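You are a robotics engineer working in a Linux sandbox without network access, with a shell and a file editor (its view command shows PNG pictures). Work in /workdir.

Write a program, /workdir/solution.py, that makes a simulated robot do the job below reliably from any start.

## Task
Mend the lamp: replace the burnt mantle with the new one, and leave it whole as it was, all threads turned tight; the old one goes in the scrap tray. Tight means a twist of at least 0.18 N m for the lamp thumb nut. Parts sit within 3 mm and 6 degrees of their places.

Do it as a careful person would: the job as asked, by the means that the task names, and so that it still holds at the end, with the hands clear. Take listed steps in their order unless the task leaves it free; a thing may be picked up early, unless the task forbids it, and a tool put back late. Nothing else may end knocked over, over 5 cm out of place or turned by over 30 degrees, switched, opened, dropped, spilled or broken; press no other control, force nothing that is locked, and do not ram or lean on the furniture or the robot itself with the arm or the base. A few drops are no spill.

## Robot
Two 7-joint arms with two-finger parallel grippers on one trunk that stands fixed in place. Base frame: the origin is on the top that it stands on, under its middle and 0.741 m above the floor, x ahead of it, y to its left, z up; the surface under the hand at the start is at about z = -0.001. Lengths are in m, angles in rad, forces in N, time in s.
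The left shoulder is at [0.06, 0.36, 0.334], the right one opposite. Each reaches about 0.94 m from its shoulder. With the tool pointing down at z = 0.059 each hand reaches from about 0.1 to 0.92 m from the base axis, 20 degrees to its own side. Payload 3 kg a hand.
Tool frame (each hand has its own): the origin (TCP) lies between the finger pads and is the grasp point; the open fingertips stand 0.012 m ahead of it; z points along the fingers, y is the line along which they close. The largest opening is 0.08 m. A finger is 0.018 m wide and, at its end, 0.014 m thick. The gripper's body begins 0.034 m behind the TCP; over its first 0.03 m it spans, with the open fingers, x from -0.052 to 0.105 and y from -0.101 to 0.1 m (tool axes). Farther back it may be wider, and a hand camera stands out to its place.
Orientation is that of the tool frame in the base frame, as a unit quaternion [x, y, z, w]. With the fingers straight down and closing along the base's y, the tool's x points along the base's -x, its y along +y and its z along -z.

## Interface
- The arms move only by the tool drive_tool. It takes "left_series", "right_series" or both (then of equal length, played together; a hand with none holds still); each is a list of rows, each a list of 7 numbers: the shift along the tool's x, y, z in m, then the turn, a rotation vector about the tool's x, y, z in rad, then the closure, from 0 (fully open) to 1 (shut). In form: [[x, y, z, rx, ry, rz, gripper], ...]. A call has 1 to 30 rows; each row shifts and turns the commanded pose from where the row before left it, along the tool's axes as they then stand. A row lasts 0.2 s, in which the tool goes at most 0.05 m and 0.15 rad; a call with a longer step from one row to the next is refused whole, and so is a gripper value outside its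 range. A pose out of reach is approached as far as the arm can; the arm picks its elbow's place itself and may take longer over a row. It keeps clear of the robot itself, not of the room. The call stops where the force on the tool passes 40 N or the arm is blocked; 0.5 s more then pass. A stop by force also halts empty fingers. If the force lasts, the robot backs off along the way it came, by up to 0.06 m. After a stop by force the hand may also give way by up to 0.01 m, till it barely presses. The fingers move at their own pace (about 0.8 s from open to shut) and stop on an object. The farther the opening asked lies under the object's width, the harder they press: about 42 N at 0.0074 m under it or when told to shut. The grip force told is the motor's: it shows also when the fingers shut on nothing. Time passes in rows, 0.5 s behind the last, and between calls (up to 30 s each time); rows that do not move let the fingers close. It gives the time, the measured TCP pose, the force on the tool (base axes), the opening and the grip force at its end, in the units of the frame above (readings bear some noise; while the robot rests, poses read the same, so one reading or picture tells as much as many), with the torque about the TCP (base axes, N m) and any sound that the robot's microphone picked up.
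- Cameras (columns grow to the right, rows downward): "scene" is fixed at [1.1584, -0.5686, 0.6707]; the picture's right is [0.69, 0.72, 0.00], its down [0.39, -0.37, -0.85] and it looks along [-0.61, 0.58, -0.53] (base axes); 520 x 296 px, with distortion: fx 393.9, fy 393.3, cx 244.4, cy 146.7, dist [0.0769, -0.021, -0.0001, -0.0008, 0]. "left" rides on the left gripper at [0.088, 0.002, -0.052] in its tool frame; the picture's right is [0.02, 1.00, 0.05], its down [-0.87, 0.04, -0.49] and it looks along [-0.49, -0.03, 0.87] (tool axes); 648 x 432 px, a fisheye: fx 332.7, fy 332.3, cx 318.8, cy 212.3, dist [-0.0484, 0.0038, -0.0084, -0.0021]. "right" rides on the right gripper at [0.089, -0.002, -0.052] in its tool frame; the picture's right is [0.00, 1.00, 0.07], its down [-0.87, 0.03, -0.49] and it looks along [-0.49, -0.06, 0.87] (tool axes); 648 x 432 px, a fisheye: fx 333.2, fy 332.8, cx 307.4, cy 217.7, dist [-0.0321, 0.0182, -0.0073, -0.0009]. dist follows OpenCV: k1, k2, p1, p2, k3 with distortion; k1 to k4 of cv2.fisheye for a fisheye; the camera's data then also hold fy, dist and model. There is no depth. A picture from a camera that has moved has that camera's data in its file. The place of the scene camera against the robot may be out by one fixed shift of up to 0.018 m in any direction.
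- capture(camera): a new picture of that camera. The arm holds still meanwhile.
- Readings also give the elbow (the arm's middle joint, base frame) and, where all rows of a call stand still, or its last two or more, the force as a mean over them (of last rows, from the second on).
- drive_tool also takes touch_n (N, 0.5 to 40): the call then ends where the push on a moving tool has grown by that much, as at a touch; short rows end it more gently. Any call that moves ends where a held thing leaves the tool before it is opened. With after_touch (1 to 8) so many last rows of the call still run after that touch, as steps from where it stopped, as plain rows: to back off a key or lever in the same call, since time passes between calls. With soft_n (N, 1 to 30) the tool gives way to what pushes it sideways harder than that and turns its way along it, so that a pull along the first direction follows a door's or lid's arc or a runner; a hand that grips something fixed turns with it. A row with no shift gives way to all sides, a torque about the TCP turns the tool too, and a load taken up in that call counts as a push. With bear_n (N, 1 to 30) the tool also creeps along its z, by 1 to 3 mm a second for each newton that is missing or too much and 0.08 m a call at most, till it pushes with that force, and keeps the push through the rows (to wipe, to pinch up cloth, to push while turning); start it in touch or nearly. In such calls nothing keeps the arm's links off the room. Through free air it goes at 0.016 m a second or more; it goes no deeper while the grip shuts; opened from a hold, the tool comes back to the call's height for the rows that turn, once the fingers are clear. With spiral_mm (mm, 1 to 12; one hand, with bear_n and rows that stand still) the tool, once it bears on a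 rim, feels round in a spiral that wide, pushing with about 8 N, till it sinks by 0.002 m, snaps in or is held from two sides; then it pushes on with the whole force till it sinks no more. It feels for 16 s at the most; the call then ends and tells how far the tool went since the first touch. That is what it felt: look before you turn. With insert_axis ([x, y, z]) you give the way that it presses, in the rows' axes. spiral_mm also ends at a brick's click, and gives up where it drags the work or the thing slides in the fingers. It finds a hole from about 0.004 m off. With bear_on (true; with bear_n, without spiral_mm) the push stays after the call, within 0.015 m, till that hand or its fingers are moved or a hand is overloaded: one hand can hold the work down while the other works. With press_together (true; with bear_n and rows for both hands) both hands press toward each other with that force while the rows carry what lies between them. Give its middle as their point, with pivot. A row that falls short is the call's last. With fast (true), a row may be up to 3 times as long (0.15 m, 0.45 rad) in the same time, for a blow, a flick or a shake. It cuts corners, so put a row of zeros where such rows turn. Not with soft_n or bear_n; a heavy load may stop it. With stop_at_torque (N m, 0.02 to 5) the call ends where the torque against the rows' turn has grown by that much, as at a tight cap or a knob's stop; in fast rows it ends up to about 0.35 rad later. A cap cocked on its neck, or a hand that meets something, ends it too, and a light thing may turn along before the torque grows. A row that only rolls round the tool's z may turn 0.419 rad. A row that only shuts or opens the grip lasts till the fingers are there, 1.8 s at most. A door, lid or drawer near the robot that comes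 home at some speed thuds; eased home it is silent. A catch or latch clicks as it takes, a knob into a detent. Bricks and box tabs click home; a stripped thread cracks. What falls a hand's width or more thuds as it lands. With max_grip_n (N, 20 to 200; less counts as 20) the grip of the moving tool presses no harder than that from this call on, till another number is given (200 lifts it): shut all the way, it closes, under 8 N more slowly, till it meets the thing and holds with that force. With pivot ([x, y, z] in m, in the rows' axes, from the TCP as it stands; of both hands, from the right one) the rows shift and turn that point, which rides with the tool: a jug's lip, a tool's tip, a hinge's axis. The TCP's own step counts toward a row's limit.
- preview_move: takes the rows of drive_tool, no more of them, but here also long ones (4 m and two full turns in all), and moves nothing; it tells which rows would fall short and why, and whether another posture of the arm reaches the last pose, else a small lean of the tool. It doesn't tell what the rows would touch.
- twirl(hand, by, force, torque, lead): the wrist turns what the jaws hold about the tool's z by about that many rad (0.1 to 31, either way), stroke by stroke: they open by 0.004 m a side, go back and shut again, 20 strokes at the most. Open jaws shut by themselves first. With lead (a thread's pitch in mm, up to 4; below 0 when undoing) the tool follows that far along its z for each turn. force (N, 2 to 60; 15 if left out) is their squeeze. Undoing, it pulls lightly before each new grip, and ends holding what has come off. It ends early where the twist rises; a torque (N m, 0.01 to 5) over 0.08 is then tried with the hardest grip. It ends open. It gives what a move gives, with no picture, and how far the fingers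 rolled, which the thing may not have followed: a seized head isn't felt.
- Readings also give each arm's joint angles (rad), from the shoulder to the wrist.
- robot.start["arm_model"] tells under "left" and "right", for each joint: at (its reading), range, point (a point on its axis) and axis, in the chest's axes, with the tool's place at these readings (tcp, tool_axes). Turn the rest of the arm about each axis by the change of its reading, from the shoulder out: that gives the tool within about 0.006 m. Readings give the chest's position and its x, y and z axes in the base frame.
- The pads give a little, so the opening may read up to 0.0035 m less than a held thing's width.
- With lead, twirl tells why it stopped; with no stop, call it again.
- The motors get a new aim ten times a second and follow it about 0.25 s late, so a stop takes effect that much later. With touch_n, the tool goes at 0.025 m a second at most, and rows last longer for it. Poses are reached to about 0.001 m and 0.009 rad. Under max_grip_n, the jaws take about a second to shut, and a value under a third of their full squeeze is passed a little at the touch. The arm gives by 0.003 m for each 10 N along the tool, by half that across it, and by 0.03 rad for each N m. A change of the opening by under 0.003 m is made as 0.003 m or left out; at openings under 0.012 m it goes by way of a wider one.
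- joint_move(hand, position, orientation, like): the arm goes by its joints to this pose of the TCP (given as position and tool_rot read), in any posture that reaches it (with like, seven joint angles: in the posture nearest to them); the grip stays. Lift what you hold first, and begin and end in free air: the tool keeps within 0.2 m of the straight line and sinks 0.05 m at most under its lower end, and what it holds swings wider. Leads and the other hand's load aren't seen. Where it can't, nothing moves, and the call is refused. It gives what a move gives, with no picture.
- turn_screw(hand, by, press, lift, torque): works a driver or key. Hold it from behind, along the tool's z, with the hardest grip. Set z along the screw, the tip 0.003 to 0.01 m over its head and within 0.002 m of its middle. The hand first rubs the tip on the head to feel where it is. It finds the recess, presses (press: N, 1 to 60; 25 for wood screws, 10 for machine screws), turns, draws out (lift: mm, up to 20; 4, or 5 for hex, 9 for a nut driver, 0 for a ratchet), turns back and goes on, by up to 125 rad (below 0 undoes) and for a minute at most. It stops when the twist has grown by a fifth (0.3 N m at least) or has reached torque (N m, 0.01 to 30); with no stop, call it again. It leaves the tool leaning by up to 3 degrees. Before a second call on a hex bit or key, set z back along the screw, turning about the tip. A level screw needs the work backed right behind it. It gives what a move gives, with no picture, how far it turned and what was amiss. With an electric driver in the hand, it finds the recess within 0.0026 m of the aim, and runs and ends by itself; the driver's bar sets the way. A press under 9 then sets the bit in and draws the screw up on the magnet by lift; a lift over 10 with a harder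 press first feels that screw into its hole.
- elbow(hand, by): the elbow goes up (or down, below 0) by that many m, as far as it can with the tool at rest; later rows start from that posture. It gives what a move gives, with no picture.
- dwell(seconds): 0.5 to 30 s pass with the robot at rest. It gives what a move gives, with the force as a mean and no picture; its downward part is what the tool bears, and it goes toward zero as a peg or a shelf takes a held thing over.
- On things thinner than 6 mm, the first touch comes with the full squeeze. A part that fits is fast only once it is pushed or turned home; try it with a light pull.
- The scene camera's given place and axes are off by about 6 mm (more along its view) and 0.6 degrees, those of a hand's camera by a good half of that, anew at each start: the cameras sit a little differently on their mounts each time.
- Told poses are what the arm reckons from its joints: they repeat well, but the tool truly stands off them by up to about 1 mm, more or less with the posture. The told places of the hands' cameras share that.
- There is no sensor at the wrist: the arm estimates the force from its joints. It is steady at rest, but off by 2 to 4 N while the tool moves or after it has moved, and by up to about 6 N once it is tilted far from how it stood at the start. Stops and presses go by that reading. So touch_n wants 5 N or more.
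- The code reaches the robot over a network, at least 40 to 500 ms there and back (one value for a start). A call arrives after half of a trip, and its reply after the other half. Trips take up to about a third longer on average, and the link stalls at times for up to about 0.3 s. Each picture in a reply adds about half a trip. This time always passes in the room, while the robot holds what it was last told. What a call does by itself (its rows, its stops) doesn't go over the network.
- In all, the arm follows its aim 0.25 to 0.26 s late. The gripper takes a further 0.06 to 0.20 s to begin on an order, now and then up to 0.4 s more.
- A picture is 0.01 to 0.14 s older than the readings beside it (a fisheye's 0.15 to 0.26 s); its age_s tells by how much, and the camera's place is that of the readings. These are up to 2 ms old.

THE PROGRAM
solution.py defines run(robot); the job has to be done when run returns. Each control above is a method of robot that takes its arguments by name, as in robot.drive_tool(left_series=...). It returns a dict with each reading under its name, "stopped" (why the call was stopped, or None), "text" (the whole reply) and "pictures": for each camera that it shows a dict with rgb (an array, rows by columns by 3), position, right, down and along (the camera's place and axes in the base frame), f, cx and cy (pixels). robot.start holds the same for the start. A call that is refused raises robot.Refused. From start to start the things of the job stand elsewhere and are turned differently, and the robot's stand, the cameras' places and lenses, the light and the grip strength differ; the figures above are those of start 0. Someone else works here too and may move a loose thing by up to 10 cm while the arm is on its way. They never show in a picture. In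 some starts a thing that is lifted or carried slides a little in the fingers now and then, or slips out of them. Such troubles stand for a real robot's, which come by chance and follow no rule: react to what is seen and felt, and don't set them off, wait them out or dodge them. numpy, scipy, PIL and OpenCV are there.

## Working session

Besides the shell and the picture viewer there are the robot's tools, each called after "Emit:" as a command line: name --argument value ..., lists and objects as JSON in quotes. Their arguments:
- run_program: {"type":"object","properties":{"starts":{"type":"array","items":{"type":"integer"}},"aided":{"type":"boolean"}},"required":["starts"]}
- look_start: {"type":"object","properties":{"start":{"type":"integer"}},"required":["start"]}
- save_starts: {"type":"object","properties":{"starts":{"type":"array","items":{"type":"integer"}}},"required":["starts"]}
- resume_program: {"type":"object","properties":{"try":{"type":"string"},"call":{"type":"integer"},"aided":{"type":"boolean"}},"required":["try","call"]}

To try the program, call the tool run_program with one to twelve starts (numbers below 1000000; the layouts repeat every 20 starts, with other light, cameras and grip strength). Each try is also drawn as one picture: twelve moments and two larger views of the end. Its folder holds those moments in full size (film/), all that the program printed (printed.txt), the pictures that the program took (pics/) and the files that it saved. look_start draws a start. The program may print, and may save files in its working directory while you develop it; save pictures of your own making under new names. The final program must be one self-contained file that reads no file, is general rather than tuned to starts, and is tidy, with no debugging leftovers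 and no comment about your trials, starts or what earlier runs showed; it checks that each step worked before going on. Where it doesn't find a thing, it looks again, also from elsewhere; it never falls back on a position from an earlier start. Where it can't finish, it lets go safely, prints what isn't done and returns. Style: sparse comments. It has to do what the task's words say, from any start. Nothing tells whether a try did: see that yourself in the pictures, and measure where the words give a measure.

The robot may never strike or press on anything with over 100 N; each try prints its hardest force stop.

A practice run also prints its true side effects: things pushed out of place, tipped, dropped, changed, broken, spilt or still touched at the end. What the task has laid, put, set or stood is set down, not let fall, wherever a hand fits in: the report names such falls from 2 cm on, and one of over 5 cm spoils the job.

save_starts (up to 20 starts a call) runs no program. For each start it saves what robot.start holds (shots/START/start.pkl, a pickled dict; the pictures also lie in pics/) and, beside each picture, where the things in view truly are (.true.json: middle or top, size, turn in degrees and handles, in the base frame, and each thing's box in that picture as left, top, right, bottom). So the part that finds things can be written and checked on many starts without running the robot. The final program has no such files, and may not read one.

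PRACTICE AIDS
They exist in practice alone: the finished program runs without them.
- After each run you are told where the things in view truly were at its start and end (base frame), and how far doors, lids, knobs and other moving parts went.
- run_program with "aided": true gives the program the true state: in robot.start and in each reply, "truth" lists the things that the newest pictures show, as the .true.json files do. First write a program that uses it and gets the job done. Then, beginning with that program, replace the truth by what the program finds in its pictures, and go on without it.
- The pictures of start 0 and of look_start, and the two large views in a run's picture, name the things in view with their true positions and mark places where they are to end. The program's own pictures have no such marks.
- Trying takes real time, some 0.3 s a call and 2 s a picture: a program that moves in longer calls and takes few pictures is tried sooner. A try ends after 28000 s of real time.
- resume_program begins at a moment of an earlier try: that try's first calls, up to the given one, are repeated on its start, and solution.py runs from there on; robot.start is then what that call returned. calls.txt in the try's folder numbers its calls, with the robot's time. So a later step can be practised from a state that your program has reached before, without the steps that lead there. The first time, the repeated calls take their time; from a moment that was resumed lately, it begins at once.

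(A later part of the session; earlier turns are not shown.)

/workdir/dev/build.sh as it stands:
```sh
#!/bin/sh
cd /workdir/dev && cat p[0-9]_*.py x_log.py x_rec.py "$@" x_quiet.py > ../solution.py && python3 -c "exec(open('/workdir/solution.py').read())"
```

```bash
cd /workdir/dev && cat p6_eyes.py x_log.py x_rec.py x_quiet.py
```

```text
# ---------------------------------------------------------------- finding things

Sight = namedtuple("Sight", "score place")


def lamp_solids(foot, scale, fitted):
    return [Solid(form, Place(foot), scale) for form in (TANK, ROD)] + [
        Solid(FORMS[part], Place(foot + scale * part.seat * UP + off), scale) for part, off in fitted.items()]


def spots(middle, reach, step, yaws=(0,), size=1):
    around = np.arange(-reach, reach + step / 2, step)
    return grid(middle[0] + around, middle[1] + around, [middle[2]], yaws, [size])


class Eyes:
    """Keeps the bench up to date from pictures."""

    MIDDLE = np.array([0.5, 0.0, -0.004])
    LEVEL = np.eye(3)[:2]
    TANK_PAIRS = ring_pairs(0.04, 0.044, 0.066)
    # For each part its colour, how finely to look for it, and its figures standing and lying.
    FIGURES = {NUT: (BRASS, 0.006, [ring_pairs(0.01, 0.008, 0.021, 8)]),
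               HOOD: (BLUE, 0.012, [ring_pairs(0.012, 0.022, 0.052)]),
               GLOBE: (PALE, 0.002, [np.hstack([ring_pairs(0.068, 0.0265, r, 8) for r in (0.021, 0.032)])]),
               BURNT: (DARK, 0.005, [ring_pairs(0.02, 0.006, 0.028, 8)]),
               FRESH: (PALE, 0.005, [ring_pairs(0.04, 0.0075, 0.018, 8), ring_pairs(0.015, 0.007, 0.028, 8)])}

    def __init__(self, robot, bench):
        self.robot, self.bench = robot, bench
        self.mounts = {"left": np.zeros(6), "right": np.zeros(6)}
        self.sightings = []
        self.calibration = np.zeros(23)

    def capture(self, arm=None):
        time.sleep(0.3)
        camera = arm.hand if arm else "scene"
        view = View(self.robot.capture(camera=camera)["pictures"][camera], arm)
        if arm:
            view.correct(self.mounts[camera])
        return view

    def solid(self, part, place):
        return Solid(FORMS[part], place, self.bench.scale)

    def lamp_solids(self):
        return lamp_solids(self.bench.lamp, self.bench.scale, self.bench.fitted)

    # -- first sight

    def survey(self, scene, views):
        """Find everything in views of both hands by turns; gives the name of what is missing."""
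        self.spot_lamp([scene, *views])
        if sum(self.sight_lamp(view, 0.02, (-0.05, 0, 0.05)) for view in views) < 2:
            return "lamp"
        self.calibrate()
        for view in views:
            view.correct(self.mounts[view.hand])
        self.bench.table = Table(zip(views[2:], views[4:]), self.bench.lamp[2])
        if not self.spot_leaflet([scene, *views]):
            return "leaflet"
        if not self.tray(views):
            return "scrap tray"
        return None if self.part(views, FRESH) else FRESH.name

    def spot_lamp(self, views):
        pairs = np.hstack([self.TANK_PAIRS, ring_pairs(0.147, 0.031, 0.05)])
        guesses = spots(self.MIDDLE, 0.5, 0.015, size=1.07)
        _, found = locate(views, BLUE, pairs, guesses, (0.015, 0.015, 0, 0, 0.05), 3)[0]
        self.bench.lamp, self.bench.scale = found[:3], found[4] + 0.02
        self.calibration[:4] = *(found[:3] - self.MIDDLE), self.bench.scale - 1.07
        self.sightings = []

    def sight_lamp(self, view, reach=0.007, growths=(0,)):
        """Keep the outlines of the untouched lamp for the calibration."""
        bench = self.bench

        def model(x):
            return lamp_solids(bench.lamp + x[:3], bench.scale + x[3],
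                               {**bench.fitted, NUT: bench.fitted[NUT] + x[4] * UP})

        fits = []
        for grown in growths:
            x = np.array([0, 0, -0.15 * grown, grown, 0])
            x[:3] += sweep(view, model(x), view.R.T[:2], reach)
            fits.append(fit(view, model, (0.01, 0.01, 0.01, 0.03, 0.002), x))
        best = max(fits, key=lambda found: found.score)
        note("   sight %.2f" % best.score, 1e3 * best.x)  # DEV
        if best.score > 0.3:
            self.sightings += best.outlines
        return best.score > 0.3

    def calibrate(self):
        """Fit the lamp's place and size together with how the cameras sit on the hands."""
        bench = self.bench

        def misfit(x):
            bench.lamp, bench.scale = self.MIDDLE + x[:3], 1.07 + x[3]
            bench.fitted = {**dict(zip((BURNT, GLOBE, HOOD), x[4:10].reshape(3, 2) @ self.LEVEL)), NUT: x[10] * UP}
            self.mounts = {"left": x[11:17], "right": x[17:]}
            for view in {outline.view for _, outline in self.sightings}:
                view.correct(self.mounts[view.hand])
            solids = self.lamp_solids()
            return np.concatenate([outline.misfit(solids[i]) for i, outline in self.sightings])

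        spread = np.array([1, 1, 0.006, 0.08] + [0.0005] * 6 + [0.0015] + ([0.003] * 3 + [0.004] * 3) * 2)
        weights = 0.15 * np.concatenate([outline.weights for _, outline in self.sightings])
        self.calibration = adjust(misfit, weights, self.calibration, spread, (50, 10, 3, 1, 0.6, 0.6))
        misfit(self.calibration)

    def spot_leaflet(self, views):
        lean = spin([np.pi / 3, 0, 0])

        def board(bands, count):
            return (frame_pairs(np.array([0.5, 0.365, 0]), bands, count) + [0, 0.365, 0]) @ lean.T

        guesses = spots(self.bench.on_table(self.MIDDLE), 0.55, 0.04, np.arange(24) * np.pi / 12, 0.425)
        guesses = guesses[((guesses[:, :3] - self.bench.lamp) * heading(guesses[:, 3] + np.pi / 2)).sum(1) > 0]
        _, rough = locate(views, PAPER, board((0.015, 0.05, 0.12), 5), guesses,
                          (0.04, 0.04, 0, 0.26, 0), 4, lean[:, 2])[0]
        guesses = rough + grid(*[np.arange(-n, n + 1) for n in (4, 4, 0, 2, 3)]) * [0.008, 0.008, 0, 0.04, 0.01]
        score, found = locate(views, PAPER, board((0.005, 0.012, 0.025), 20), guesses,
                              (0.012, 0.012, 0, 0.06, 0.012), 1, lean[:, 2])[0]
        note("   leaflet %.2f" % score, found)  # DEV
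        self.bench.leaflet = leaflet_blocks(found[:3], *found[3:])
        return score > 0.8

    # -- later looks

    def tray(self, views):
        bench = self.bench
        middle, reach = (bench.tray.middle, 0.16) if bench.tray else (self.MIDDLE, 0.52)
        guesses = spots(bench.on_table(middle), reach, 0.02, np.arange(4) * np.pi / 4)
        score, found = locate(views, RED, frame_pairs(TRAY, (0.004, 0.01, 0.02), 4) + 1.6 * TRAY[2] * UP,
                              guesses, (0.02, 0.02, 0, 0.6, 0), 3)[0]
        note("   tray %.2f" % score, found)  # DEV
        if score > 0.2 * len(views):
            bench.tray = Block(found[:3] + TRAY[2] * UP, spin(found[3] * UP), TRAY)
        return score > 0.2 * len(views)

    def lamp_turn(self, views):
        """The direction of the red knob on the tank."""
        guesses = spots(self.bench.lamp, 0, 1, np.arange(0, 2 * np.pi, 0.1), self.bench.scale)
        return locate(views, RED, ring_pairs(0.062, 0.005, 0.013) + [0.037, 0, 0], guesses, (0, 0, 0, 0.1, 0))[0][1][3]

    def fit_lamp(self, view, foot):
        """Measure where the lamp stands, near `foot`, and how its topmost part sits."""
        bench = self.bench
        top = [None, *bench.fitted][-1]

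        def model(x):
            fitted = {part: x[2:] if part is top else off for part, off in bench.fitted.items()}
            return lamp_solids(foot + x[:2] @ self.LEVEL, bench.scale, fitted)

        x = np.append([0, 0], bench.fitted.get(top, 0 * UP))
        x[:2] = sweep(view, model(x), self.LEVEL, 0.009)[:2]
        if top:
            *below, topmost = model(x)
            x[2:] += sweep(view, [topmost], UP[None], 0.012, below)
        play = 0.00003 if top is NUT else 0.0004
        found = fit(view, model, (0.005, 0.005, play, play, 0.005), x)
        note("   lamp %.2f" % found.score, found.scores, 1e3 * found.x)  # DEV
        if found.score < 0.3:
            return None
        bench.lamp = foot + found.x[:2] @ self.LEVEL
        if top and found.scores[-1] > 0.3:
            bench.fitted[top] = found.x[2:]
        return found

    def lamp(self, view):
        found = self.fit_lamp(view, self.bench.lamp)
        if not found:
            guesses = spots(self.bench.lamp, 0.15, 0.015, size=self.bench.scale)
            for _, spot in locate([view], BLUE, self.TANK_PAIRS, guesses, (0.015, 0.015, 0, 0, 0), 4):
                found = found or self.fit_lamp(view, spot[:3])
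        return found

    def on_lamp(self, view, part):
        """Find a part on the rod, at whatever height."""
        bench = self.bench
        for height in np.arange(0, bench.scale * (ROD_TOP - part.seat) + 0.01, 0.02):
            bench.fitted[part] = height * UP
            found = self.fit_lamp(view, bench.lamp)
            if found and found.scores[-1] > 0.3:
                return True
        del bench.fitted[part]
        return False

    def resting(self, part, point, tilt):
        """The ways in which a part rests on the table at a tilt, with its middle over a point."""
        tilt = np.radians(tilt)
        for turn in np.arange(12 if np.sin(tilt) > 0.1 else 1) * np.pi / 6:
            place = Place(0 * UP, np.cos(tilt) * UP + np.sin(tilt) * heading(turn))
            foot = self.bench.on_table(point - self.bench.middle(part, place))
            yield Place(foot + self.solid(part, place).depth() * UP, place.axis)

    def likely_places(self, views, part):
        bench = self.bench
        middle, reach, points = self.MIDDLE, 0.5, []
        if part in bench.loose:
            yield bench.loose[part]
            middle, reach = bench.middle(part, bench.loose[part]), 0.3
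            points.append(middle)
        colour, step, figures = self.FIGURES[part]
        guesses = spots(bench.on_table(middle), reach, step, size=bench.scale)
        guesses = guesses[clearance(guesses[:, None, :3], 0, bench.obstacles("tray", *bench.loose)) > 0]
        for pairs in figures:
            points += [spot[:3] for _, spot in locate(views, colour, pairs, guesses, (step, step, 0, 0, 0), 5)]
        for tilt, point in itertools.product(part.tilts, points):
            yield from self.resting(part, point, tilt)

    def fit_loose(self, view, part, place):
        middle = self.bench.middle(part, place)

        def moved(x):
            turn = spin(x[3] * UP)
            return Place(middle + x[:3] + turn @ (place.foot - middle), turn @ place.axis)

        hiders = self.lamp_solids()
        x = np.append(sweep(view, [self.solid(part, place)], self.LEVEL, 0.012, hiders), 0)
        found = fit(view, lambda x: [self.solid(part, moved(x))], (0.01, 0.01, 0.001, 0.2), x, hiders)
        return Sight(found.score, moved(found.x))

    def part(self, views, part):
        """Find a loose part where it was last, or else around there, standing or fallen."""
        best = Sight(0.45, None)
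        for place in self.likely_places(views, part):
            sights = sorted((self.fit_loose(view, part, place) for view in views), key=lambda sight: sight.score)
            # Of several views two have to agree.
            best = max(best, sights[-2:][0], key=lambda sight: sight.score)
            if best.score > 0.62:
                break
        note("   part", part.name, "%.2f" % best.score, *(best.place or ()))  # DEV
        if best.place:
            self.bench.loose[part] = best.place
        return best.place

    def scrapped(self, view):
        """Find the burnt mantle as a dark spot in the tray, however it lies."""
        bench = self.bench
        guesses = spots(bench.on_table(bench.tray.middle), 0.08, 0.005, size=bench.scale)
        guesses = guesses[bench.tray.distance(guesses[:, :3] + TRAY[2] * UP) < -0.01]
        score, found = locate([view], DARK, self.FIGURES[BURNT][2][0], guesses, (0.002, 0.002, 0, 0, 0))[0]
        note("   scrapped %.2f" % score, found)  # DEV
        if score > 0.55:
            bench.loose[BURNT] = Place(found[:3])
        return score > 0.55

    def held(self, view, part, grip):
        """How a part now sits in the fingers."""

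        def slid(x):
            turn = spin([x[3], x[4], 0])
            return Place(turn @ grip.foot + x[:3], turn @ grip.axis)

        def model(x):
            return [self.solid(part, slid(x).carried_by(view.tool))]

        best = Sight(0.3, grip)
        for tipped in (0, 0.1, -0.1, 0.2, -0.2):
            x = np.array([0, 0, 0, 0, tipped], float)
            x[:3] = sweep(view, model(x), view.tool.R.T[::2], 0.01) @ view.tool.R
            found = fit(view, model, (0.003, 0.0005, 0.003, 0.002, 0.03), x)
            note("   held", part.name, "%.2f" % found.score, 1e3 * found.x[:3], np.degrees(found.x[3:]))  # DEV
            best = max(best, Sight(found.score, slid(found.x)), key=lambda sight: sight.score)
            if best.score > 0.55:
                break
        view.load = [self.solid(part, best.place.carried_by(view.tool))]
        return best.place

import pickle, copy, time
np.set_printoptions(precision=4, suppress=True, linewidth=200)
NOW = [0.0]
CALLS = [0]
LASTT = [{}]
def note(*a):
    print("%6.1f #%d" % (NOW[0], CALLS[0]), *a)
TRUE = {"thumb nut": "lamp thumb nut", "hood": "lamp hood", "globe": "lamp globe", "burnt mantle": "burnt mantle", "new mantle": "new mantle"}
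def truth(r):
    t = r.get('truth') or []
    t = t['things'] if isinstance(t, dict) else t
    return {x['name']: x for x in t}
class Spy:
    def __init__(s, robot):
        s._r = robot; s.start = robot.start; s.Refused = robot.Refused
    def __getattr__(s, name):
        f = getattr(s._r, name)
        def call(**k):
            r = f(**k); CALLS[0] += 1
            NOW[0] = r.get('t', NOW[0]); LASTT[0] = truth(r)
            if name != 'capture':
                extra = [l[:170] for l in r['text'].split('\n') if l and not l.startswith(('left', 'right', 'chest', 't:')) and 'changed by as much' not in l]
                if extra: note('      !', name, ' | '.join(extra))
            return r
        return call
_run = run
def run(robot):
    _run(Spy(robot))
    note('end, cpu %.0f' % time.process_time())

LOG = []
_capture = Eyes.capture
def capture(self, arm=None):
    import traceback
    v = _capture(self, arm); j = JOB[0]; b = self.bench
    tag = '/'.join(f.name for f in traceback.extract_stack() if hasattr(Job, f.name) and f.name not in ('look', 'search', 'transfer'))
    LOG.append(dict(n=CALLS[0], tag=tag, hand=arm.hand if arm else 'scene', t=NOW[0], T=LASTT[0], held=j.held and j.held.name, grip=j.grip and tuple(j.grip), state=state_of(j),
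                    **(dict(p=arm.pose.p, R=arm.pose.R, yaw=arm.pose.yaw, width=arm.width, q=arm.joints) if arm else {})))
    pickle.dump(LOG, open('log.pkl', 'wb'))
    if b.table and not TAB: TAB.append(1); np.save('table.npy', np.float16(b.table.depth))
    return v
Eyes.capture = capture
JOB = []; TAB = []
def state_of(j):
    b = j.bench
    return copy.deepcopy(dict(scale=b.scale, lamp=b.lamp, tray=b.tray and tuple(b.tray), leaflet=b.leaflet and [tuple(x) for x in b.leaflet], fitted={p.name: o for p, o in b.fitted.items()},
                loose={p.name: tuple(o) for p, o in b.loose.items()}, mounts=j.eyes.mounts, home=j.home, facing=j.facing, hand=j.arm.hand, held=j.held and j.held.name, grip=j.grip and tuple(j.grip)))
_init = Job.__init__
def init(self, robot):
    _init(self, robot); JOB.append(self); pickle.dump(robot.start, open('start.pkl', 'wb'))
Job.__init__ = init

_note=note; LINES=[]
def note(*a):
    LINES.append('%6.1f #%d '%(NOW[0],CALLS[0])+' '.join(map(str,a))); open('notes.txt','w').write('\n'.join(LINES)+'\n')
```

```bash
cd /workdir/dev && sed -n 1,290p p7_job.py
```

```text
# ---------------------------------------------------------------- the job

class Job:
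    HOVER = 0.05
    STATIONS = [(0.52, 0.26), (0.4, 0.36), (0.62, 0.34), (0.36, 0.24)]
    SPIRAL = [0 * UP] + [0.0008 * ring * heading(2 * np.pi * i / (6 * ring))
                         for ring in (1, 2, 3) for i in range(6 * ring)]

    def __init__(self, robot):
        self.arms = [Arm(robot, "left"), Arm(robot, "right")]
        self.bench = Bench()
        self.eyes = Eyes(robot, self.bench)
        self.held = self.grip = self.view = None
        self.home = self.facing = None

    # -- choosing poses

    def obstacles(self, *but):
        return self.bench.obstacles(*but) + [arm.body() for arm in self.arms if arm is not self.arm]

    def options(self, part, poses, lift=HOVER):
        return Options(self.arm, poses, lift, self.bench.opening(part), self.bench.ground())

    def standing_options(self, part, foot, lift=HOVER):
        grip = self.bench.grip_of(part)
        return self.options(part, [upright_pose(grip, foot, yaw) for yaw in self.arm.yaws(foot)], lift)

    def lamp_options(self, part, shift=0.0):
        foot = self.bench.seat(part) + shift
        return self.standing_options(part, foot, self.bench.rod_top() + 0.03 - foot[2])

    def pick_options(self, part):
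        bench, place = self.bench, self.bench.loose[part]
        point = place.foot + bench.scale * (part.height - part.depth) * place.axis
        yaws, poses = self.arm.yaws(point), []
        if abs(place.axis[2]) < 0.9:
            along = np.arctan2(place.axis[1], place.axis[0])
            yaws = along + np.pi * np.unique(np.round((yaws - along) / np.pi))
        for yaw, lean in grid(yaws, np.arange(-2, 6) * SLANT / 4):
            pose = Pose(point, yaw, lean)
            pose = pose.shifted(-REACH_IN * pose.R[:, 2])
            tips = pose.p[2] - FINGERTIP @ np.abs(pose.R[2])
            poses.append(pose.raised(max(0, bench.lamp[2] + 0.002 - tips)))
        options = self.options(part, poses)
        options.effort += [15 * awkwardness(part, place.seen_from(pose)) for pose in poses]
        return options

    def tray_options(self):
        middle = self.bench.on_table(self.bench.tray.middle) + 0.035 * UP
        nearer = -heading(self.arm.kin.bearing(middle))
        ways = grid((0, 0.02), self.arm.yaws(middle, 0.25), (0, 0.3, 0.55, 0.8, 1.1), (-0.6, -0.3, 0, 0.3, 0.6))
        options = self.options(BURNT, [Pose(middle + d * nearer, yaw, [aside, SLANT - tip, 0])
                                       for d, yaw, tip, aside in ways])
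        options.effort += 50 * ways[:, 0] + 4 * norm(ways[:, 2:])
        return options

    def winding_room(self):
        """The widest range of yaws through which the hand can turn on the nut."""
        options = self.lamp_options(NUT)
        gaps = options.gaps(self.obstacles("lamp"))
        easy = options.effort < options.effort.min() + 0.5
        runs, _ = ndimage.label(easy & (gaps >= min(0.02, gaps[easy].max() - 0.005)))
        widest = runs == 1 + np.argmax(np.bincount(runs)[1:])
        yaws = np.array([pose.yaw for pose in options.poses])[widest]
        return yaws.min(), yaws.max()

    def free_spot(self, part, kept):
        """A place on the table for a part, out of the way of the moves in `kept`."""
        bench = self.bench
        feet = bench.lamp + np.array([r * heading(a) for r in np.arange(0.13, 0.45, 0.025)
                                      for a in np.arange(0, 2 * np.pi, 0.025 / r)])
        radius = bench.scale * part.radius
        column = feet[:, None] + np.array([[0.005], [bench.scale * part.height]]) * UP
        obstacles = self.obstacles()
        reach = norm((feet - self.arm.kin.shoulder)[:, :2])
        costs = crowding(clearance(column, radius + 0.02, obstacles)) + crowding(clearance(column, radius, kept)) \
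            + ((radius + 0.1 - bench.table.inside(feet)).clip(0) / 0.04) ** 4 \
            + 4 * norm(feet - bench.lamp) + ((np.abs(reach - 0.53) - 0.12).clip(0) / 0.08) ** 2
        tried = []
        for _ in range(6):
            i = np.argmin(costs)
            choice = self.standing_options(part, feet[i]).best(obstacles)
            tried.append((costs[i] + choice.cost, feet[i], choice.sweep))
            costs[norm(feet - feet[i]) < 0.05] = np.inf
        return min(tried, key=lambda spot: spot[0])[1:]

    def ways_to_keep(self):
        bench = self.bench
        kept = [self.lamp_options(BURNT).best(self.obstacles("lamp")).sweep]
        kept += [self.pick_options(part).best(self.obstacles(part)).sweep for part in {FRESH, GLOBE} & {*bench.loose}]
        if BURNT in bench.fitted:
            kept.append(self.tray_options().best(self.obstacles("tray")).sweep)
        if GLOBE in bench.fitted:
            foot, way = self.free_spot(GLOBE, kept)
            kept += [way, bench.bulk(GLOBE, Place(foot))]
        return kept

    def plan(self):
        """Choose the hand, and how to shift the lamp if it stands in that hand's way."""
        bench = self.bench
        shifts = np.array([0 * UP] + [r * heading(a * np.pi / 6) for r in (0.06, 0.11, 0.16) for a in range(12)])
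        others = bench.obstacles("lamp")
        room = np.minimum(clearance((bench.lamp + shifts + 0.02 * UP)[:, None], 0.11, others),
                          bench.table.inside(bench.lamp + shifts) - 0.08)
        plans = []
        for arm in self.arms:
            self.arm = arm
            fetching, scrapping = self.pick_options(FRESH), self.tray_options()
            costs = np.array([
                fetching.costs(bench.obstacles("lamp", FRESH) + bench.lamp_bulk(bench.lamp + s)).min()
                + scrapping.costs(bench.obstacles("lamp", "tray") + bench.lamp_bulk(bench.lamp + s)).min()
                + (10 + 10 * norm(s) + 1e3 * (r < 0) if s.any() else 0) for s, r in zip(shifts, room)])
            for i in np.argsort(costs)[:3]:
                at_lamp = sum(self.lamp_options(part, shifts[i]).costs(others).min() for part in (NUT, BURNT))
                plans.append((costs[i] + 2 * at_lamp, arm, shifts[i]))
                note("plan", arm.hand, shifts[i], "%.1f %.1f" % (costs[i], at_lamp))  # DEV
        _, self.arm, shift = min(plans, key=lambda plan: plan[0])
        return shift

    # -- moving about and looking

    def travel(self, goal):
        arm, bench = self.arm, self.bench
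        for _ in range(5):
            if arm.is_at(goal, 0.008):
                return
            load = bench.bulk(self.held, self.grip) if self.held else None
            way, gap = arm.route(goal, self.obstacles() + bench.ground(), load)
            note("travel", goal.p, "yaw %.2f" % goal.yaw, goal.lean, "gap %.3f" % gap, len(way))  # DEV
            if gap < -0.003:
                raise Failed("there is no clear way for the arm")
            for pose, posture in way:
                if arm.swing(pose, posture) or np.abs(arm.joints - posture).max() > 0.3:
                    note("   ASTRAY", arm.pose.p, arm.joints, posture)  # DEV
                    break
        raise Failed("the arm does not get through")

    def look(self):
        self.view = self.eyes.capture(self.arm)
        if self.held:
            self.grip = self.eyes.held(self.view, self.held, self.grip)
        return self.view

    def search(self, name, around, seen):
        """Look from here, then from above and from all sides, until `seen(view)`."""
        if seen(self.look()):
            return
        for back in (0.03, 0.16):
            poses = [Pose(at_height(around, 0.33) - back * heading(yaw), yaw) for yaw in self.arm.yaws(around, 0.9)]
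            costs = self.options(GLOBE, poses, 0).costs(self.obstacles())
            for i in np.argsort(costs)[:(costs < 10).sum()]:
                note("SEARCH", name)  # DEV
                with suppress(Failed):
                    self.travel(poses[i])
                if seen(self.look()):
                    return
        raise Failed(f"the {name} is nowhere to be seen")

    def find(self, part):
        self.search(part.name, self.bench.loose[part].foot,
                    lambda view: part is BURNT and self.eyes.scrapped(view) or self.eyes.part([view], part))

    def over_lamp(self, pose_at):
        """Hover over the lamp until it is seen to be under the hand; gives the hand's yaw."""
        for _ in range(4):
            goal, before = pose_at(), self.bench.lamp
            self.travel(goal)
            self.search("lamp", before, self.eyes.lamp)
            moved = self.bench.lamp - before
            if norm(moved) > 0.02:
                self.home = self.home + moved
            if norm(moved) < 0.008 and self.arm.is_at(goal, 0.008):
                return goal.yaw
        raise Failed("the lamp does not stay put")

    def survey(self):
        scene, views = self.eyes.capture(), [self.eyes.capture(arm) for arm in self.arms]
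        for i, (x, y) in enumerate(self.STATIONS):
            for arm in self.arms:
                side = np.sign(arm.kin.shoulder[1])
                arm.go(Pose(at_height(arm.aim.p, 0.47), arm.aim.yaw),
                       Pose([x, y * side, 0.47], -side * np.pi / 2), step=0.04)
            views += [self.eyes.capture(arm) for arm in self.arms]
            if i:
                missing = self.eyes.survey(scene, views)
                if not missing:
                    return
        raise Failed(f"the {missing} is nowhere to be seen")

    def study_lamp(self):
        """Look at the lamp closely from all sides; tells whether it stood still."""
        bench, views = self.bench, []
        yaws = sorted(np.linspace(*self.winding_room(), 5), reverse=self.arm.aim.yaw > np.mean(self.winding_room()))
        poses = [self.at_seat(NUT, yaw).raised(h) for yaw, h in zip(yaws, (0.12, 0.025, 0.1, 0.025, 0.06))]
        poses.append(self.standing_options(GLOBE, bench.seat(NUT), 0).choose(self.obstacles("lamp")))
        for pose in poses:
            self.travel(pose)
            views.append(self.look())
            if not self.eyes.sight_lamp(views[-1]):
                return False
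            self.eyes.calibrate()
        self.home, self.facing = bench.lamp, self.eyes.lamp_turn(views)
        return True

    def prepare(self):
        for _ in range(3):
            self.survey()
            shift = self.plan()
            idle = self.arms[self.arm is self.arms[0]]
            parked = Pose([0.4, idle.kin.shoulder[1], 0.62], idle.aim.yaw)
            idle.swing(parked, idle.kin.postures([parked])[0][0])
            if self.study_lamp():
                break
        else:
            raise Failed("the lamp does not stay put")
        if shift.any():
            self.stand_lamp(shift)

    # -- picking and placing

    def at_seat(self, part, yaw):
        return upright_pose(self.bench.grip_of(part), self.bench.seat(part), yaw)

    def above_rod(self, pose):
        return pose.raised(max(0.025, self.bench.rod_top() + 0.03 - pose.p[2]))

    def hold(self, part, grip):
        arm, bench = self.arm, self.bench
        arm.shut()
        note("   hold", part.name, arm.width, arm.force)  # DEV
        self.held, self.grip, arm.held_width = part, grip, arm.width
        bench.loose.pop(part, None)
        bench.fitted.pop(part, None)
        if abs(arm.width - bench.scale * part.width) > 0.005:
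            raise Lost

    def take_off(self, part):
        arm, bench = self.arm, self.bench
        arm.open(bench.opening(part))
        if part is NUT:
            self.undo_nut()
        else:
            yaw = self.over_lamp(lambda: self.above_rod(self.lamp_options(part).choose(self.obstacles("lamp"))))
            goal = self.at_seat(part, yaw)
            arm.go(self.above_rod(goal), goal)
            arm.settle(goal)
        self.hold(part, bench.grip_of(part))
        arm.go(arm.aim.raised(bench.rod_top() + 0.03 - self.grip.carried_by(arm.aim).foot[2]), step=0.008)
        self.eyes.lamp(self.look())

    def pick_up(self, part):
        arm, bench = self.arm, self.bench
        arm.open(bench.opening(part))
        for _ in range(6):
            expected = bench.loose[part]
            goal = self.pick_options(part).choose(self.obstacles(part))
            self.travel(goal.raised(self.HOVER))
            self.find(part)
            place = bench.loose[part]
            if norm(place.foot - expected.foot) < 0.01 and place.axis @ expected.axis > 0.99 \
                    and arm.is_at(goal.raised(self.HOVER), 0.008):
                break
        else:
            raise Failed(f"the {part.name} does not stay put")
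        goal = goal.shifted(place.foot - expected.foot)
        arm.go(goal.raised(0.04), goal)
        arm.settle(goal)
        grip = place.seen_from(goal)
        self.hold(part, Place(grip.foot * [1, 0, 1], unit(grip.axis * [1, 0, 1])))
        arm.go(goal.raised(self.HOVER))
        self.look()

    def touch_down(self, goal, enough):
        """Lower until something is met; a touch more than `enough` above the goal is tried with a push."""
        arm = self.arm
        for _ in range(8):
            arm.move(goal.raised(-0.005), step=0.002, touch_n=5)
            short, rest = arm.pose.p[2] - goal.p[2], arm.force[2]
            note("   touch %.1f mm" % (1e3 * short), 1e3 * (arm.pose.p - goal.p)[:2], arm.force, arm.width)  # DEV
            if short < enough:
                return
            arm.move(goal.raised(short - 0.003))
            note("   nudge %.1f mm" % (1e3 * (arm.pose.p - goal.p)[2]), arm.force)  # DEV
            if arm.force[2] > rest + 4:
                arm.move(goal.raised(short))
                return
```

```bash
cd /workdir/dev && sed -n 291,560p p7_job.py
```

```text
    def lowered(self, pose):
        """The pose brought down until the held part is on the table."""
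        place = self.grip.carried_by(pose)
        return pose.raised(self.bench.lamp[2] + self.eyes.solid(self.held, place).depth() - place.foot[2])

    def set_down(self, pose):
        goal = self.lowered(pose)
        self.arm.go(goal.raised(0.014))
        self.touch_down(goal, 0.0035)

    def set_aside(self):
        """Stand the held part on the table, as nearly upright as the grip allows."""
        part, poses, tilts = self.held, [], []
        foot, _ = self.free_spot(part, self.ways_to_keep())
        upright = between(self.grip.axis, -UP)
        for yaw, tilt in grid(self.arm.yaws(foot), np.arange(0, norm(upright) + 0.01, 0.1)):
            pose = Pose(foot, yaw, upright - tilt * unit(upright))
            poses.append(self.lowered(pose.shifted(foot - self.grip.carried_by(pose).foot)))
            tilts.append(tilt)
        options = self.options(part, poses)
        options.effort += 25 * np.array(tilts)
        goal = options.choose(self.obstacles())
        self.travel(goal.raised(self.HOVER))
        self.look()
        self.set_down(Pose(goal.p, goal.yaw, goal.lean + between(self.grip.axis, -UP) - upright))

    def scrap(self):
        for _ in range(4):
            before = self.bench.tray.middle
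            goal = self.tray_options().choose(self.obstacles("tray"))
            self.travel(goal.raised(self.HOVER))
            self.search("scrap tray", before, lambda view: self.eyes.tray([view]))
            if norm(self.bench.tray.middle - before) < 0.012 and self.arm.is_at(goal.raised(self.HOVER), 0.008):
                return self.set_down(goal)
        raise Failed("the scrap tray does not stay put")

    def slide_on(self, choose_yaw, height, enough):
        """Lower the held part over the rod to a height, feeling round where it does not go on."""
        arm, bench = self.arm, self.bench

        def over(z, yaw):
            return upright_pose(self.grip, at_height(bench.lamp, z), yaw)

        yaw = self.over_lamp(lambda: over(bench.rod_top() + 0.02, choose_yaw()))
        stuck, tries = bench.rod_top(), 0
        for _ in range(50):
            offset = spin(yaw * UP) @ self.SPIRAL[tries % len(self.SPIRAL)]
            arm.go(over(stuck + 0.003, yaw).shifted(offset), step=0.01)
            arm.settle(over(stuck + 0.003, yaw).shifted(offset))
            self.touch_down(over(height, yaw).shifted(offset), enough)
            before = over(height, yaw)
            self.eyes.lamp(self.look())
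            stuck = self.grip.carried_by(arm.pose).foot[2]
            note("   short %.1f" % (1e3 * (stuck - height)), tries)  # DEV
            if stuck < height + enough:
                return
            tries = 0 if norm(over(height, yaw).p - before.p) > 0.002 else tries + 1
            arm.go(arm.aim.raised(0.003))
        raise Failed(f"the {self.held.name} does not go on")

    def put_on(self):
        part = self.held
        self.slide_on(lambda: self.lamp_options(part).choose(self.obstacles("lamp")).yaw,
                      self.bench.seat(part)[2], 0.003)

    def let_go(self):
        arm, bench = self.arm, self.bench
        arm.open(bench.opening(self.held or NUT))
        self.held = self.grip = None
        at_lamp = norm((arm.aim.p - bench.lamp)[:2]) < 0.04
        arm.go(self.above_rod(arm.aim) if at_lamp else arm.aim.raised(self.HOVER), step=0.02)
        return at_lamp

    def transfer(self, part, deliver, done):
        """Fetch and deliver a part until it is seen to be where it belongs."""
        bench = self.bench
        for _ in range(8):
            with suppress(Lost):
                if part in bench.fitted:
                    self.take_off(part)
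                else:
                    self.pick_up(part)
                if awkwardness(part, self.grip) < 0.3:
                    deliver()
                else:
                    self.set_aside()
            below = bench.on_table(bench.middle(part, self.grip.carried_by(self.arm.pose)))
            if not (self.let_go() and self.eyes.on_lamp(self.look(), part)):
                bench.loose[part] = Place(below)
                self.find(part)
            if done(part):
                return
            note("AGAIN", part.name)  # DEV
        raise Failed(f"the {part.name} does not get to its place")

    # -- the nut

    def over_nut(self, share):
        """Hover over the nut with the wrist wound through a share of its room."""
        arm = self.arm

        def hover():
            return self.above_rod(self.at_seat(NUT, np.interp(share, (0, 1), self.winding_room())))

        if arm.is_at(Pose(hover().p, arm.aim.yaw), 0.015):
            arm.roll(arm.aim.yaw - hover().yaw, 0.41)
        return self.over_lamp(hover)

    def reach_nut(self, share):
        """Bring the open fingers round the nut; gives the angle that the wrist has room for."""
        self.arm.open(self.bench.opening(NUT))
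        goal = self.at_seat(NUT, self.over_nut(share))
        self.arm.go(goal.raised(0.015), goal)
        self.arm.settle(goal)
        return np.ptp(self.winding_room())

    def spin_nut(self, angle):
        self.arm.shut()
        self.arm.roll(angle, 0.41, LEAD * angle)
        note("   stroke %.2f" % angle, self.arm.width, self.arm.force, self.arm.torque)  # DEV
        self.bench.fitted[NUT] = self.bench.fitted[NUT] - LEAD * angle * UP

    def twist_nut(self, angle, limit):
        """A short, firm turn that also bears the lamp down; gives the twist felt at its end."""
        arm = self.arm
        arm.shut(200)
        arm.drive([arm.aim] * 3, bear_n=12)
        stopped = arm.roll(angle, 0.1, bear_n=12, stop_at_torque=limit)
        loaded = arm.torque[2]
        note("   twisted", 1e3 * (arm.pose.p - self.at_seat(NUT, 0).p), arm.width, arm.force, arm.torque)  # DEV
        # The torque reading has an offset that stays the same while the arm rests.
        arm.open(self.bench.opening(NUT))
        twist = limit if "torque" in (stopped or "") else (loaded - arm.torque[2]) * np.sign(angle)
        note("   twist %.2f: %.2f" % (angle, twist))  # DEV
        self.let_go()
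        return twist

    def comes_away(self):
        arm = self.arm
        start, rest = arm.aim, arm.force[2]
        for rise in (0.003, 0.006, 0.008):
            arm.move(start.raised(rise))
            note("   pull %.1f" % (1e3 * (arm.pose.p[2] - start.p[2])), rest, arm.force)  # DEV
            if arm.force[2] < rest / 2 - 4.5:
                arm.move(start)
                return False
        return True

    def undo_nut(self):
        bench = self.bench
        stiff = bench.slack() < 0.004
        for _ in range(40):
            room = self.reach_nut(0)
            if stiff:
                stiff = self.twist_nut(-0.7, 1.0) > 0.13
                continue
            self.spin_nut(-room)
            if bench.slack() > 0.006 and self.comes_away():
                return
            self.let_go()
        raise Failed("the nut does not come off")

    def start_nut(self):
        arm, bench = self.arm, self.bench
        self.slide_on(lambda: self.winding_room()[1], bench.rod_top() - 0.0027, 0.0014)
        foot, yaw = self.grip.carried_by(arm.aim).foot, arm.aim.yaw
        arm.drive([upright_pose(self.grip, foot - LEAD * angle * UP, yaw - angle)
                   for angle in np.arange(0, min(4.1, yaw - self.winding_room()[0]), 0.138)])

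    def tighten_nut(self):
        """Run the nut down lightly to just over the hood, then turn it until it twice feels tight."""
        bench, free, felt = self.bench, np.inf, 0
        for _ in range(60):
            room = self.reach_nut(1)
            seen = (bench.slack() - 0.0003) / LEAD
            free = seen if bench.slack() > 0.003 else min(free, seen)
            if free > 1:
                self.spin_nut(min(free, room))
                self.let_go()
                free -= room
            else:
                felt = felt + 1 if self.twist_nut(0.35 if felt else 0.9, 0.45) > 0.2 else 0
            if felt == 2:
                return
        raise Failed("the nut does not get tight")

    # -- the whole lamp

    def carry_lamp(self, shift, turn):
        arm = self.arm
        room = self.reach_nut(0.5)
        arm.shut(200)
        arm.held_width, start = arm.width, arm.aim
        goal = Pose(start.p + shift, start.yaw + np.clip(turn, -room / 2, room / 2))
        with suppress(Lost):
            arm.move(start.raised(0.01), goal.raised(0.01), step=0.008, turn=0.07)
            note("carried", shift, turn, arm.force, arm.width)  # DEV
            arm.move(Pose(at_height(arm.aim.p, start.p[2]), arm.aim.yaw), step=0.002)
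        self.bench.lamp = self.bench.on_table(arm.pose.p)
        self.let_go()

    def stand_lamp(self, shift=0.0):
        """See that the lamp stands at a shift from its own place, facing as it did."""
        for _ in range(5):
            views = []
            for share in (0.9, 0.1, 0.5):
                self.over_nut(share)
                views.append(self.view)
            off, turn = self.home + shift - self.bench.lamp, wrap(self.facing - self.eyes.lamp_turn(views))
            note("lamp off", off, turn)  # DEV
            if norm(off) < 0.015 and abs(turn) < 0.3:
                return
            self.carry_lamp(off, turn)
        raise Failed("the lamp does not get to its place")

    def finish(self):
        self.stand_lamp()
        if not self.bench.is_seated(NUT):
            raise Failed("the nut is tight before it is down on the hood")

    def steps(self):
        bench, move = self.bench, self.transfer
        return [("finding the things", self.prepare)] \
            + [(f"taking off the {part.name}", partial(move, part, self.set_aside, bench.is_aside))
               for part in (NUT, HOOD, GLOBE)] \
            + [("scrapping the burnt mantle", partial(move, BURNT, self.scrap, bench.is_scrapped))] \
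            + [(f"fitting the {part.name}", partial(move, part, self.put_on, bench.is_seated))
               for part in (FRESH, GLOBE, HOOD)] \
            + [("fitting the thumb nut", partial(move, NUT, self.start_nut, bench.is_on_rod)),
               ("tightening the thumb nut", self.tighten_nut), ("checking the lamp", self.finish)]

    def withdraw(self):
        """Put down whatever is held and lift the hand clear."""
        arm = self.arm
        if self.held:
            with suppress(Failed, Lost):
                arm.go(arm.aim.raised(0.12), step=0.008)
                self.set_aside()
            with suppress(Lost):
                self.touch_down(self.lowered(arm.aim), 0.0035)
        arm.open(arm.width + 0.02)
        arm.move(arm.aim.raised(np.clip(0.4 - arm.aim.p[2], 0, 0.15)), step=0.02)


def run(robot):
    job = Job(robot)
    steps = job.steps()
    try:
        while steps:
            note("STEP", steps[0][0])  # DEV
            steps[0][1]()
            steps.pop(0)
    except (Failed, robot.Refused) as why:
        print(f"Stopped: {why}. Not done: {', '.join(name for name, _ in steps)}.")
    finally:
        job.withdraw()
```

```bash
cd /workdir/dev && ./build.sh && wc -l ../solution.py
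```

```text
1684 ../solution.py
```

Emit:
run_program --starts '[200,201,202]' --aided true

```text
start 200: the program ran to its end; ended at 797 s after 438 calls; force stops 0; side effects: none; picture: runs/018_start200/film.png
truly, at the start (base frame, m): paraffin lamp middle [0.543, 0.052, 0.09], turned 66.0 degrees; new mantle middle [0.633, -0.098, 0.019], turned -12.0 degrees; lamp globe middle [0.54, 0.044, 0.111], turned 66.0 degrees; lamp hood middle [0.54, 0.044, 0.156], turned 66.0 degrees; lamp thumb nut middle [0.54, 0.044, 0.179], turned 66.0 degrees; burnt mantle middle [0.54, 0.044, 0.112], turned 66.0 degrees; scrap top [0.836, 0.051, 0.002], turned -8.0 degrees; leaflet middle [0.518, 0.32, 0.141], turned 0.0 degrees
truly, at the end (base frame, m): paraffin lamp middle [0.543, 0.055, 0.09], turned 56.0 degrees; new mantle middle [0.538, 0.049, 0.112], turned 22.0 degrees; lamp globe middle [0.539, 0.049, 0.111], turned -107.0 degrees; lamp hood middle [0.538, 0.049, 0.156], turned 56.0 degrees; lamp thumb nut middle [0.539, 0.048, 0.179], turned -135.0 degrees; burnt mantle middle [0.843, 0.061, 0.023], turned -68.0 degrees; scrap top [0.836, 0.051, 0.002], turned -8.0 degrees; leaflet middle [0.518, 0.32, 0.141], turned 0.0 degrees

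start 201: the program ran to its end; ended at 609 s after 356 calls; force stops 0; side effects: none; picture: runs/018_start201/film.png
truly, at the start (base frame, m): paraffin lamp middle [0.462, -0.045, 0.1], turned 136.0 degrees; new mantle middle [0.596, -0.027, 0.022], turned 108.0 degrees; lamp globe middle [0.468, -0.051, 0.122], turned 136.0 degrees; lamp hood middle [0.468, -0.051, 0.171], turned 136.0 degrees; lamp thumb nut middle [0.468, -0.051, 0.197], turned -2.0 degrees; burnt mantle middle [0.468, -0.051, 0.123], turned 136.0 degrees; scrap top [0.205, -0.068, 0.004], turned 160.0 degrees; leaflet middle [0.429, -0.332, 0.127], turned 170.0 degrees
truly, at the end (base frame, m): paraffin lamp middle [0.465, -0.045, 0.1], turned 131.0 degrees; new mantle middle [0.47, -0.052, 0.123], turned 67.0 degrees; lamp globe middle [0.471, -0.052, 0.122], turned 165.0 degrees; lamp hood middle [0.471, -0.052, 0.171], turned 131.0 degrees; lamp thumb nut middle [0.471, -0.052, 0.196], turned -25.0 degrees; burnt mantle middle [0.212, -0.074, 0.026], turned 41.0 degrees; scrap top [0.205, -0.068, 0.004], turned 160.0 degrees; leaflet middle [0.429, -0.332, 0.127], turned 170.0 degrees

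start 202: the program ran to its end; ended at 567 s after 354 calls; force stops 0; side effects: none; picture: runs/018_start202/film.png
truly, at the start (base frame, m): paraffin lamp middle [0.468, 0.099, 0.096], turned -178.0 degrees; new mantle middle [0.73, -0.014, 0.02], turned 75.0 degrees; lamp globe middle [0.477, 0.099, 0.118], turned -178.0 degrees; lamp hood middle [0.477, 0.099, 0.166], turned -178.0 degrees; lamp thumb nut middle [0.477, 0.099, 0.191], turned -178.0 degrees; burnt mantle middle [0.477, 0.099, 0.119], turned -178.0 degrees; scrap top [0.287, -0.048, 0.001], turned 177.0 degrees; leaflet middle [0.57, -0.214, 0.133], turned -180.0 degrees
truly, at the end (base frame, m): paraffin lamp middle [0.47, 0.101, 0.096], turned -179.0 degrees; new mantle middle [0.48, 0.101, 0.119], turned 10.0 degrees; lamp globe middle [0.48, 0.102, 0.118], turned -179.0 degrees; lamp hood middle [0.48, 0.102, 0.166], turned -118.0 degrees; lamp thumb nut middle [0.479, 0.101, 0.191], turned -78.0 degrees; burnt mantle middle [0.287, -0.058, 0.023], turned 78.0 degrees; scrap top [0.287, -0.048, 0.001], turned 177.0 degrees; leaflet middle [0.57, -0.214, 0.133], turned -180.0 degrees; scrap tray middle [0.287, -0.048, 0.011], turned 177.0 degrees
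```

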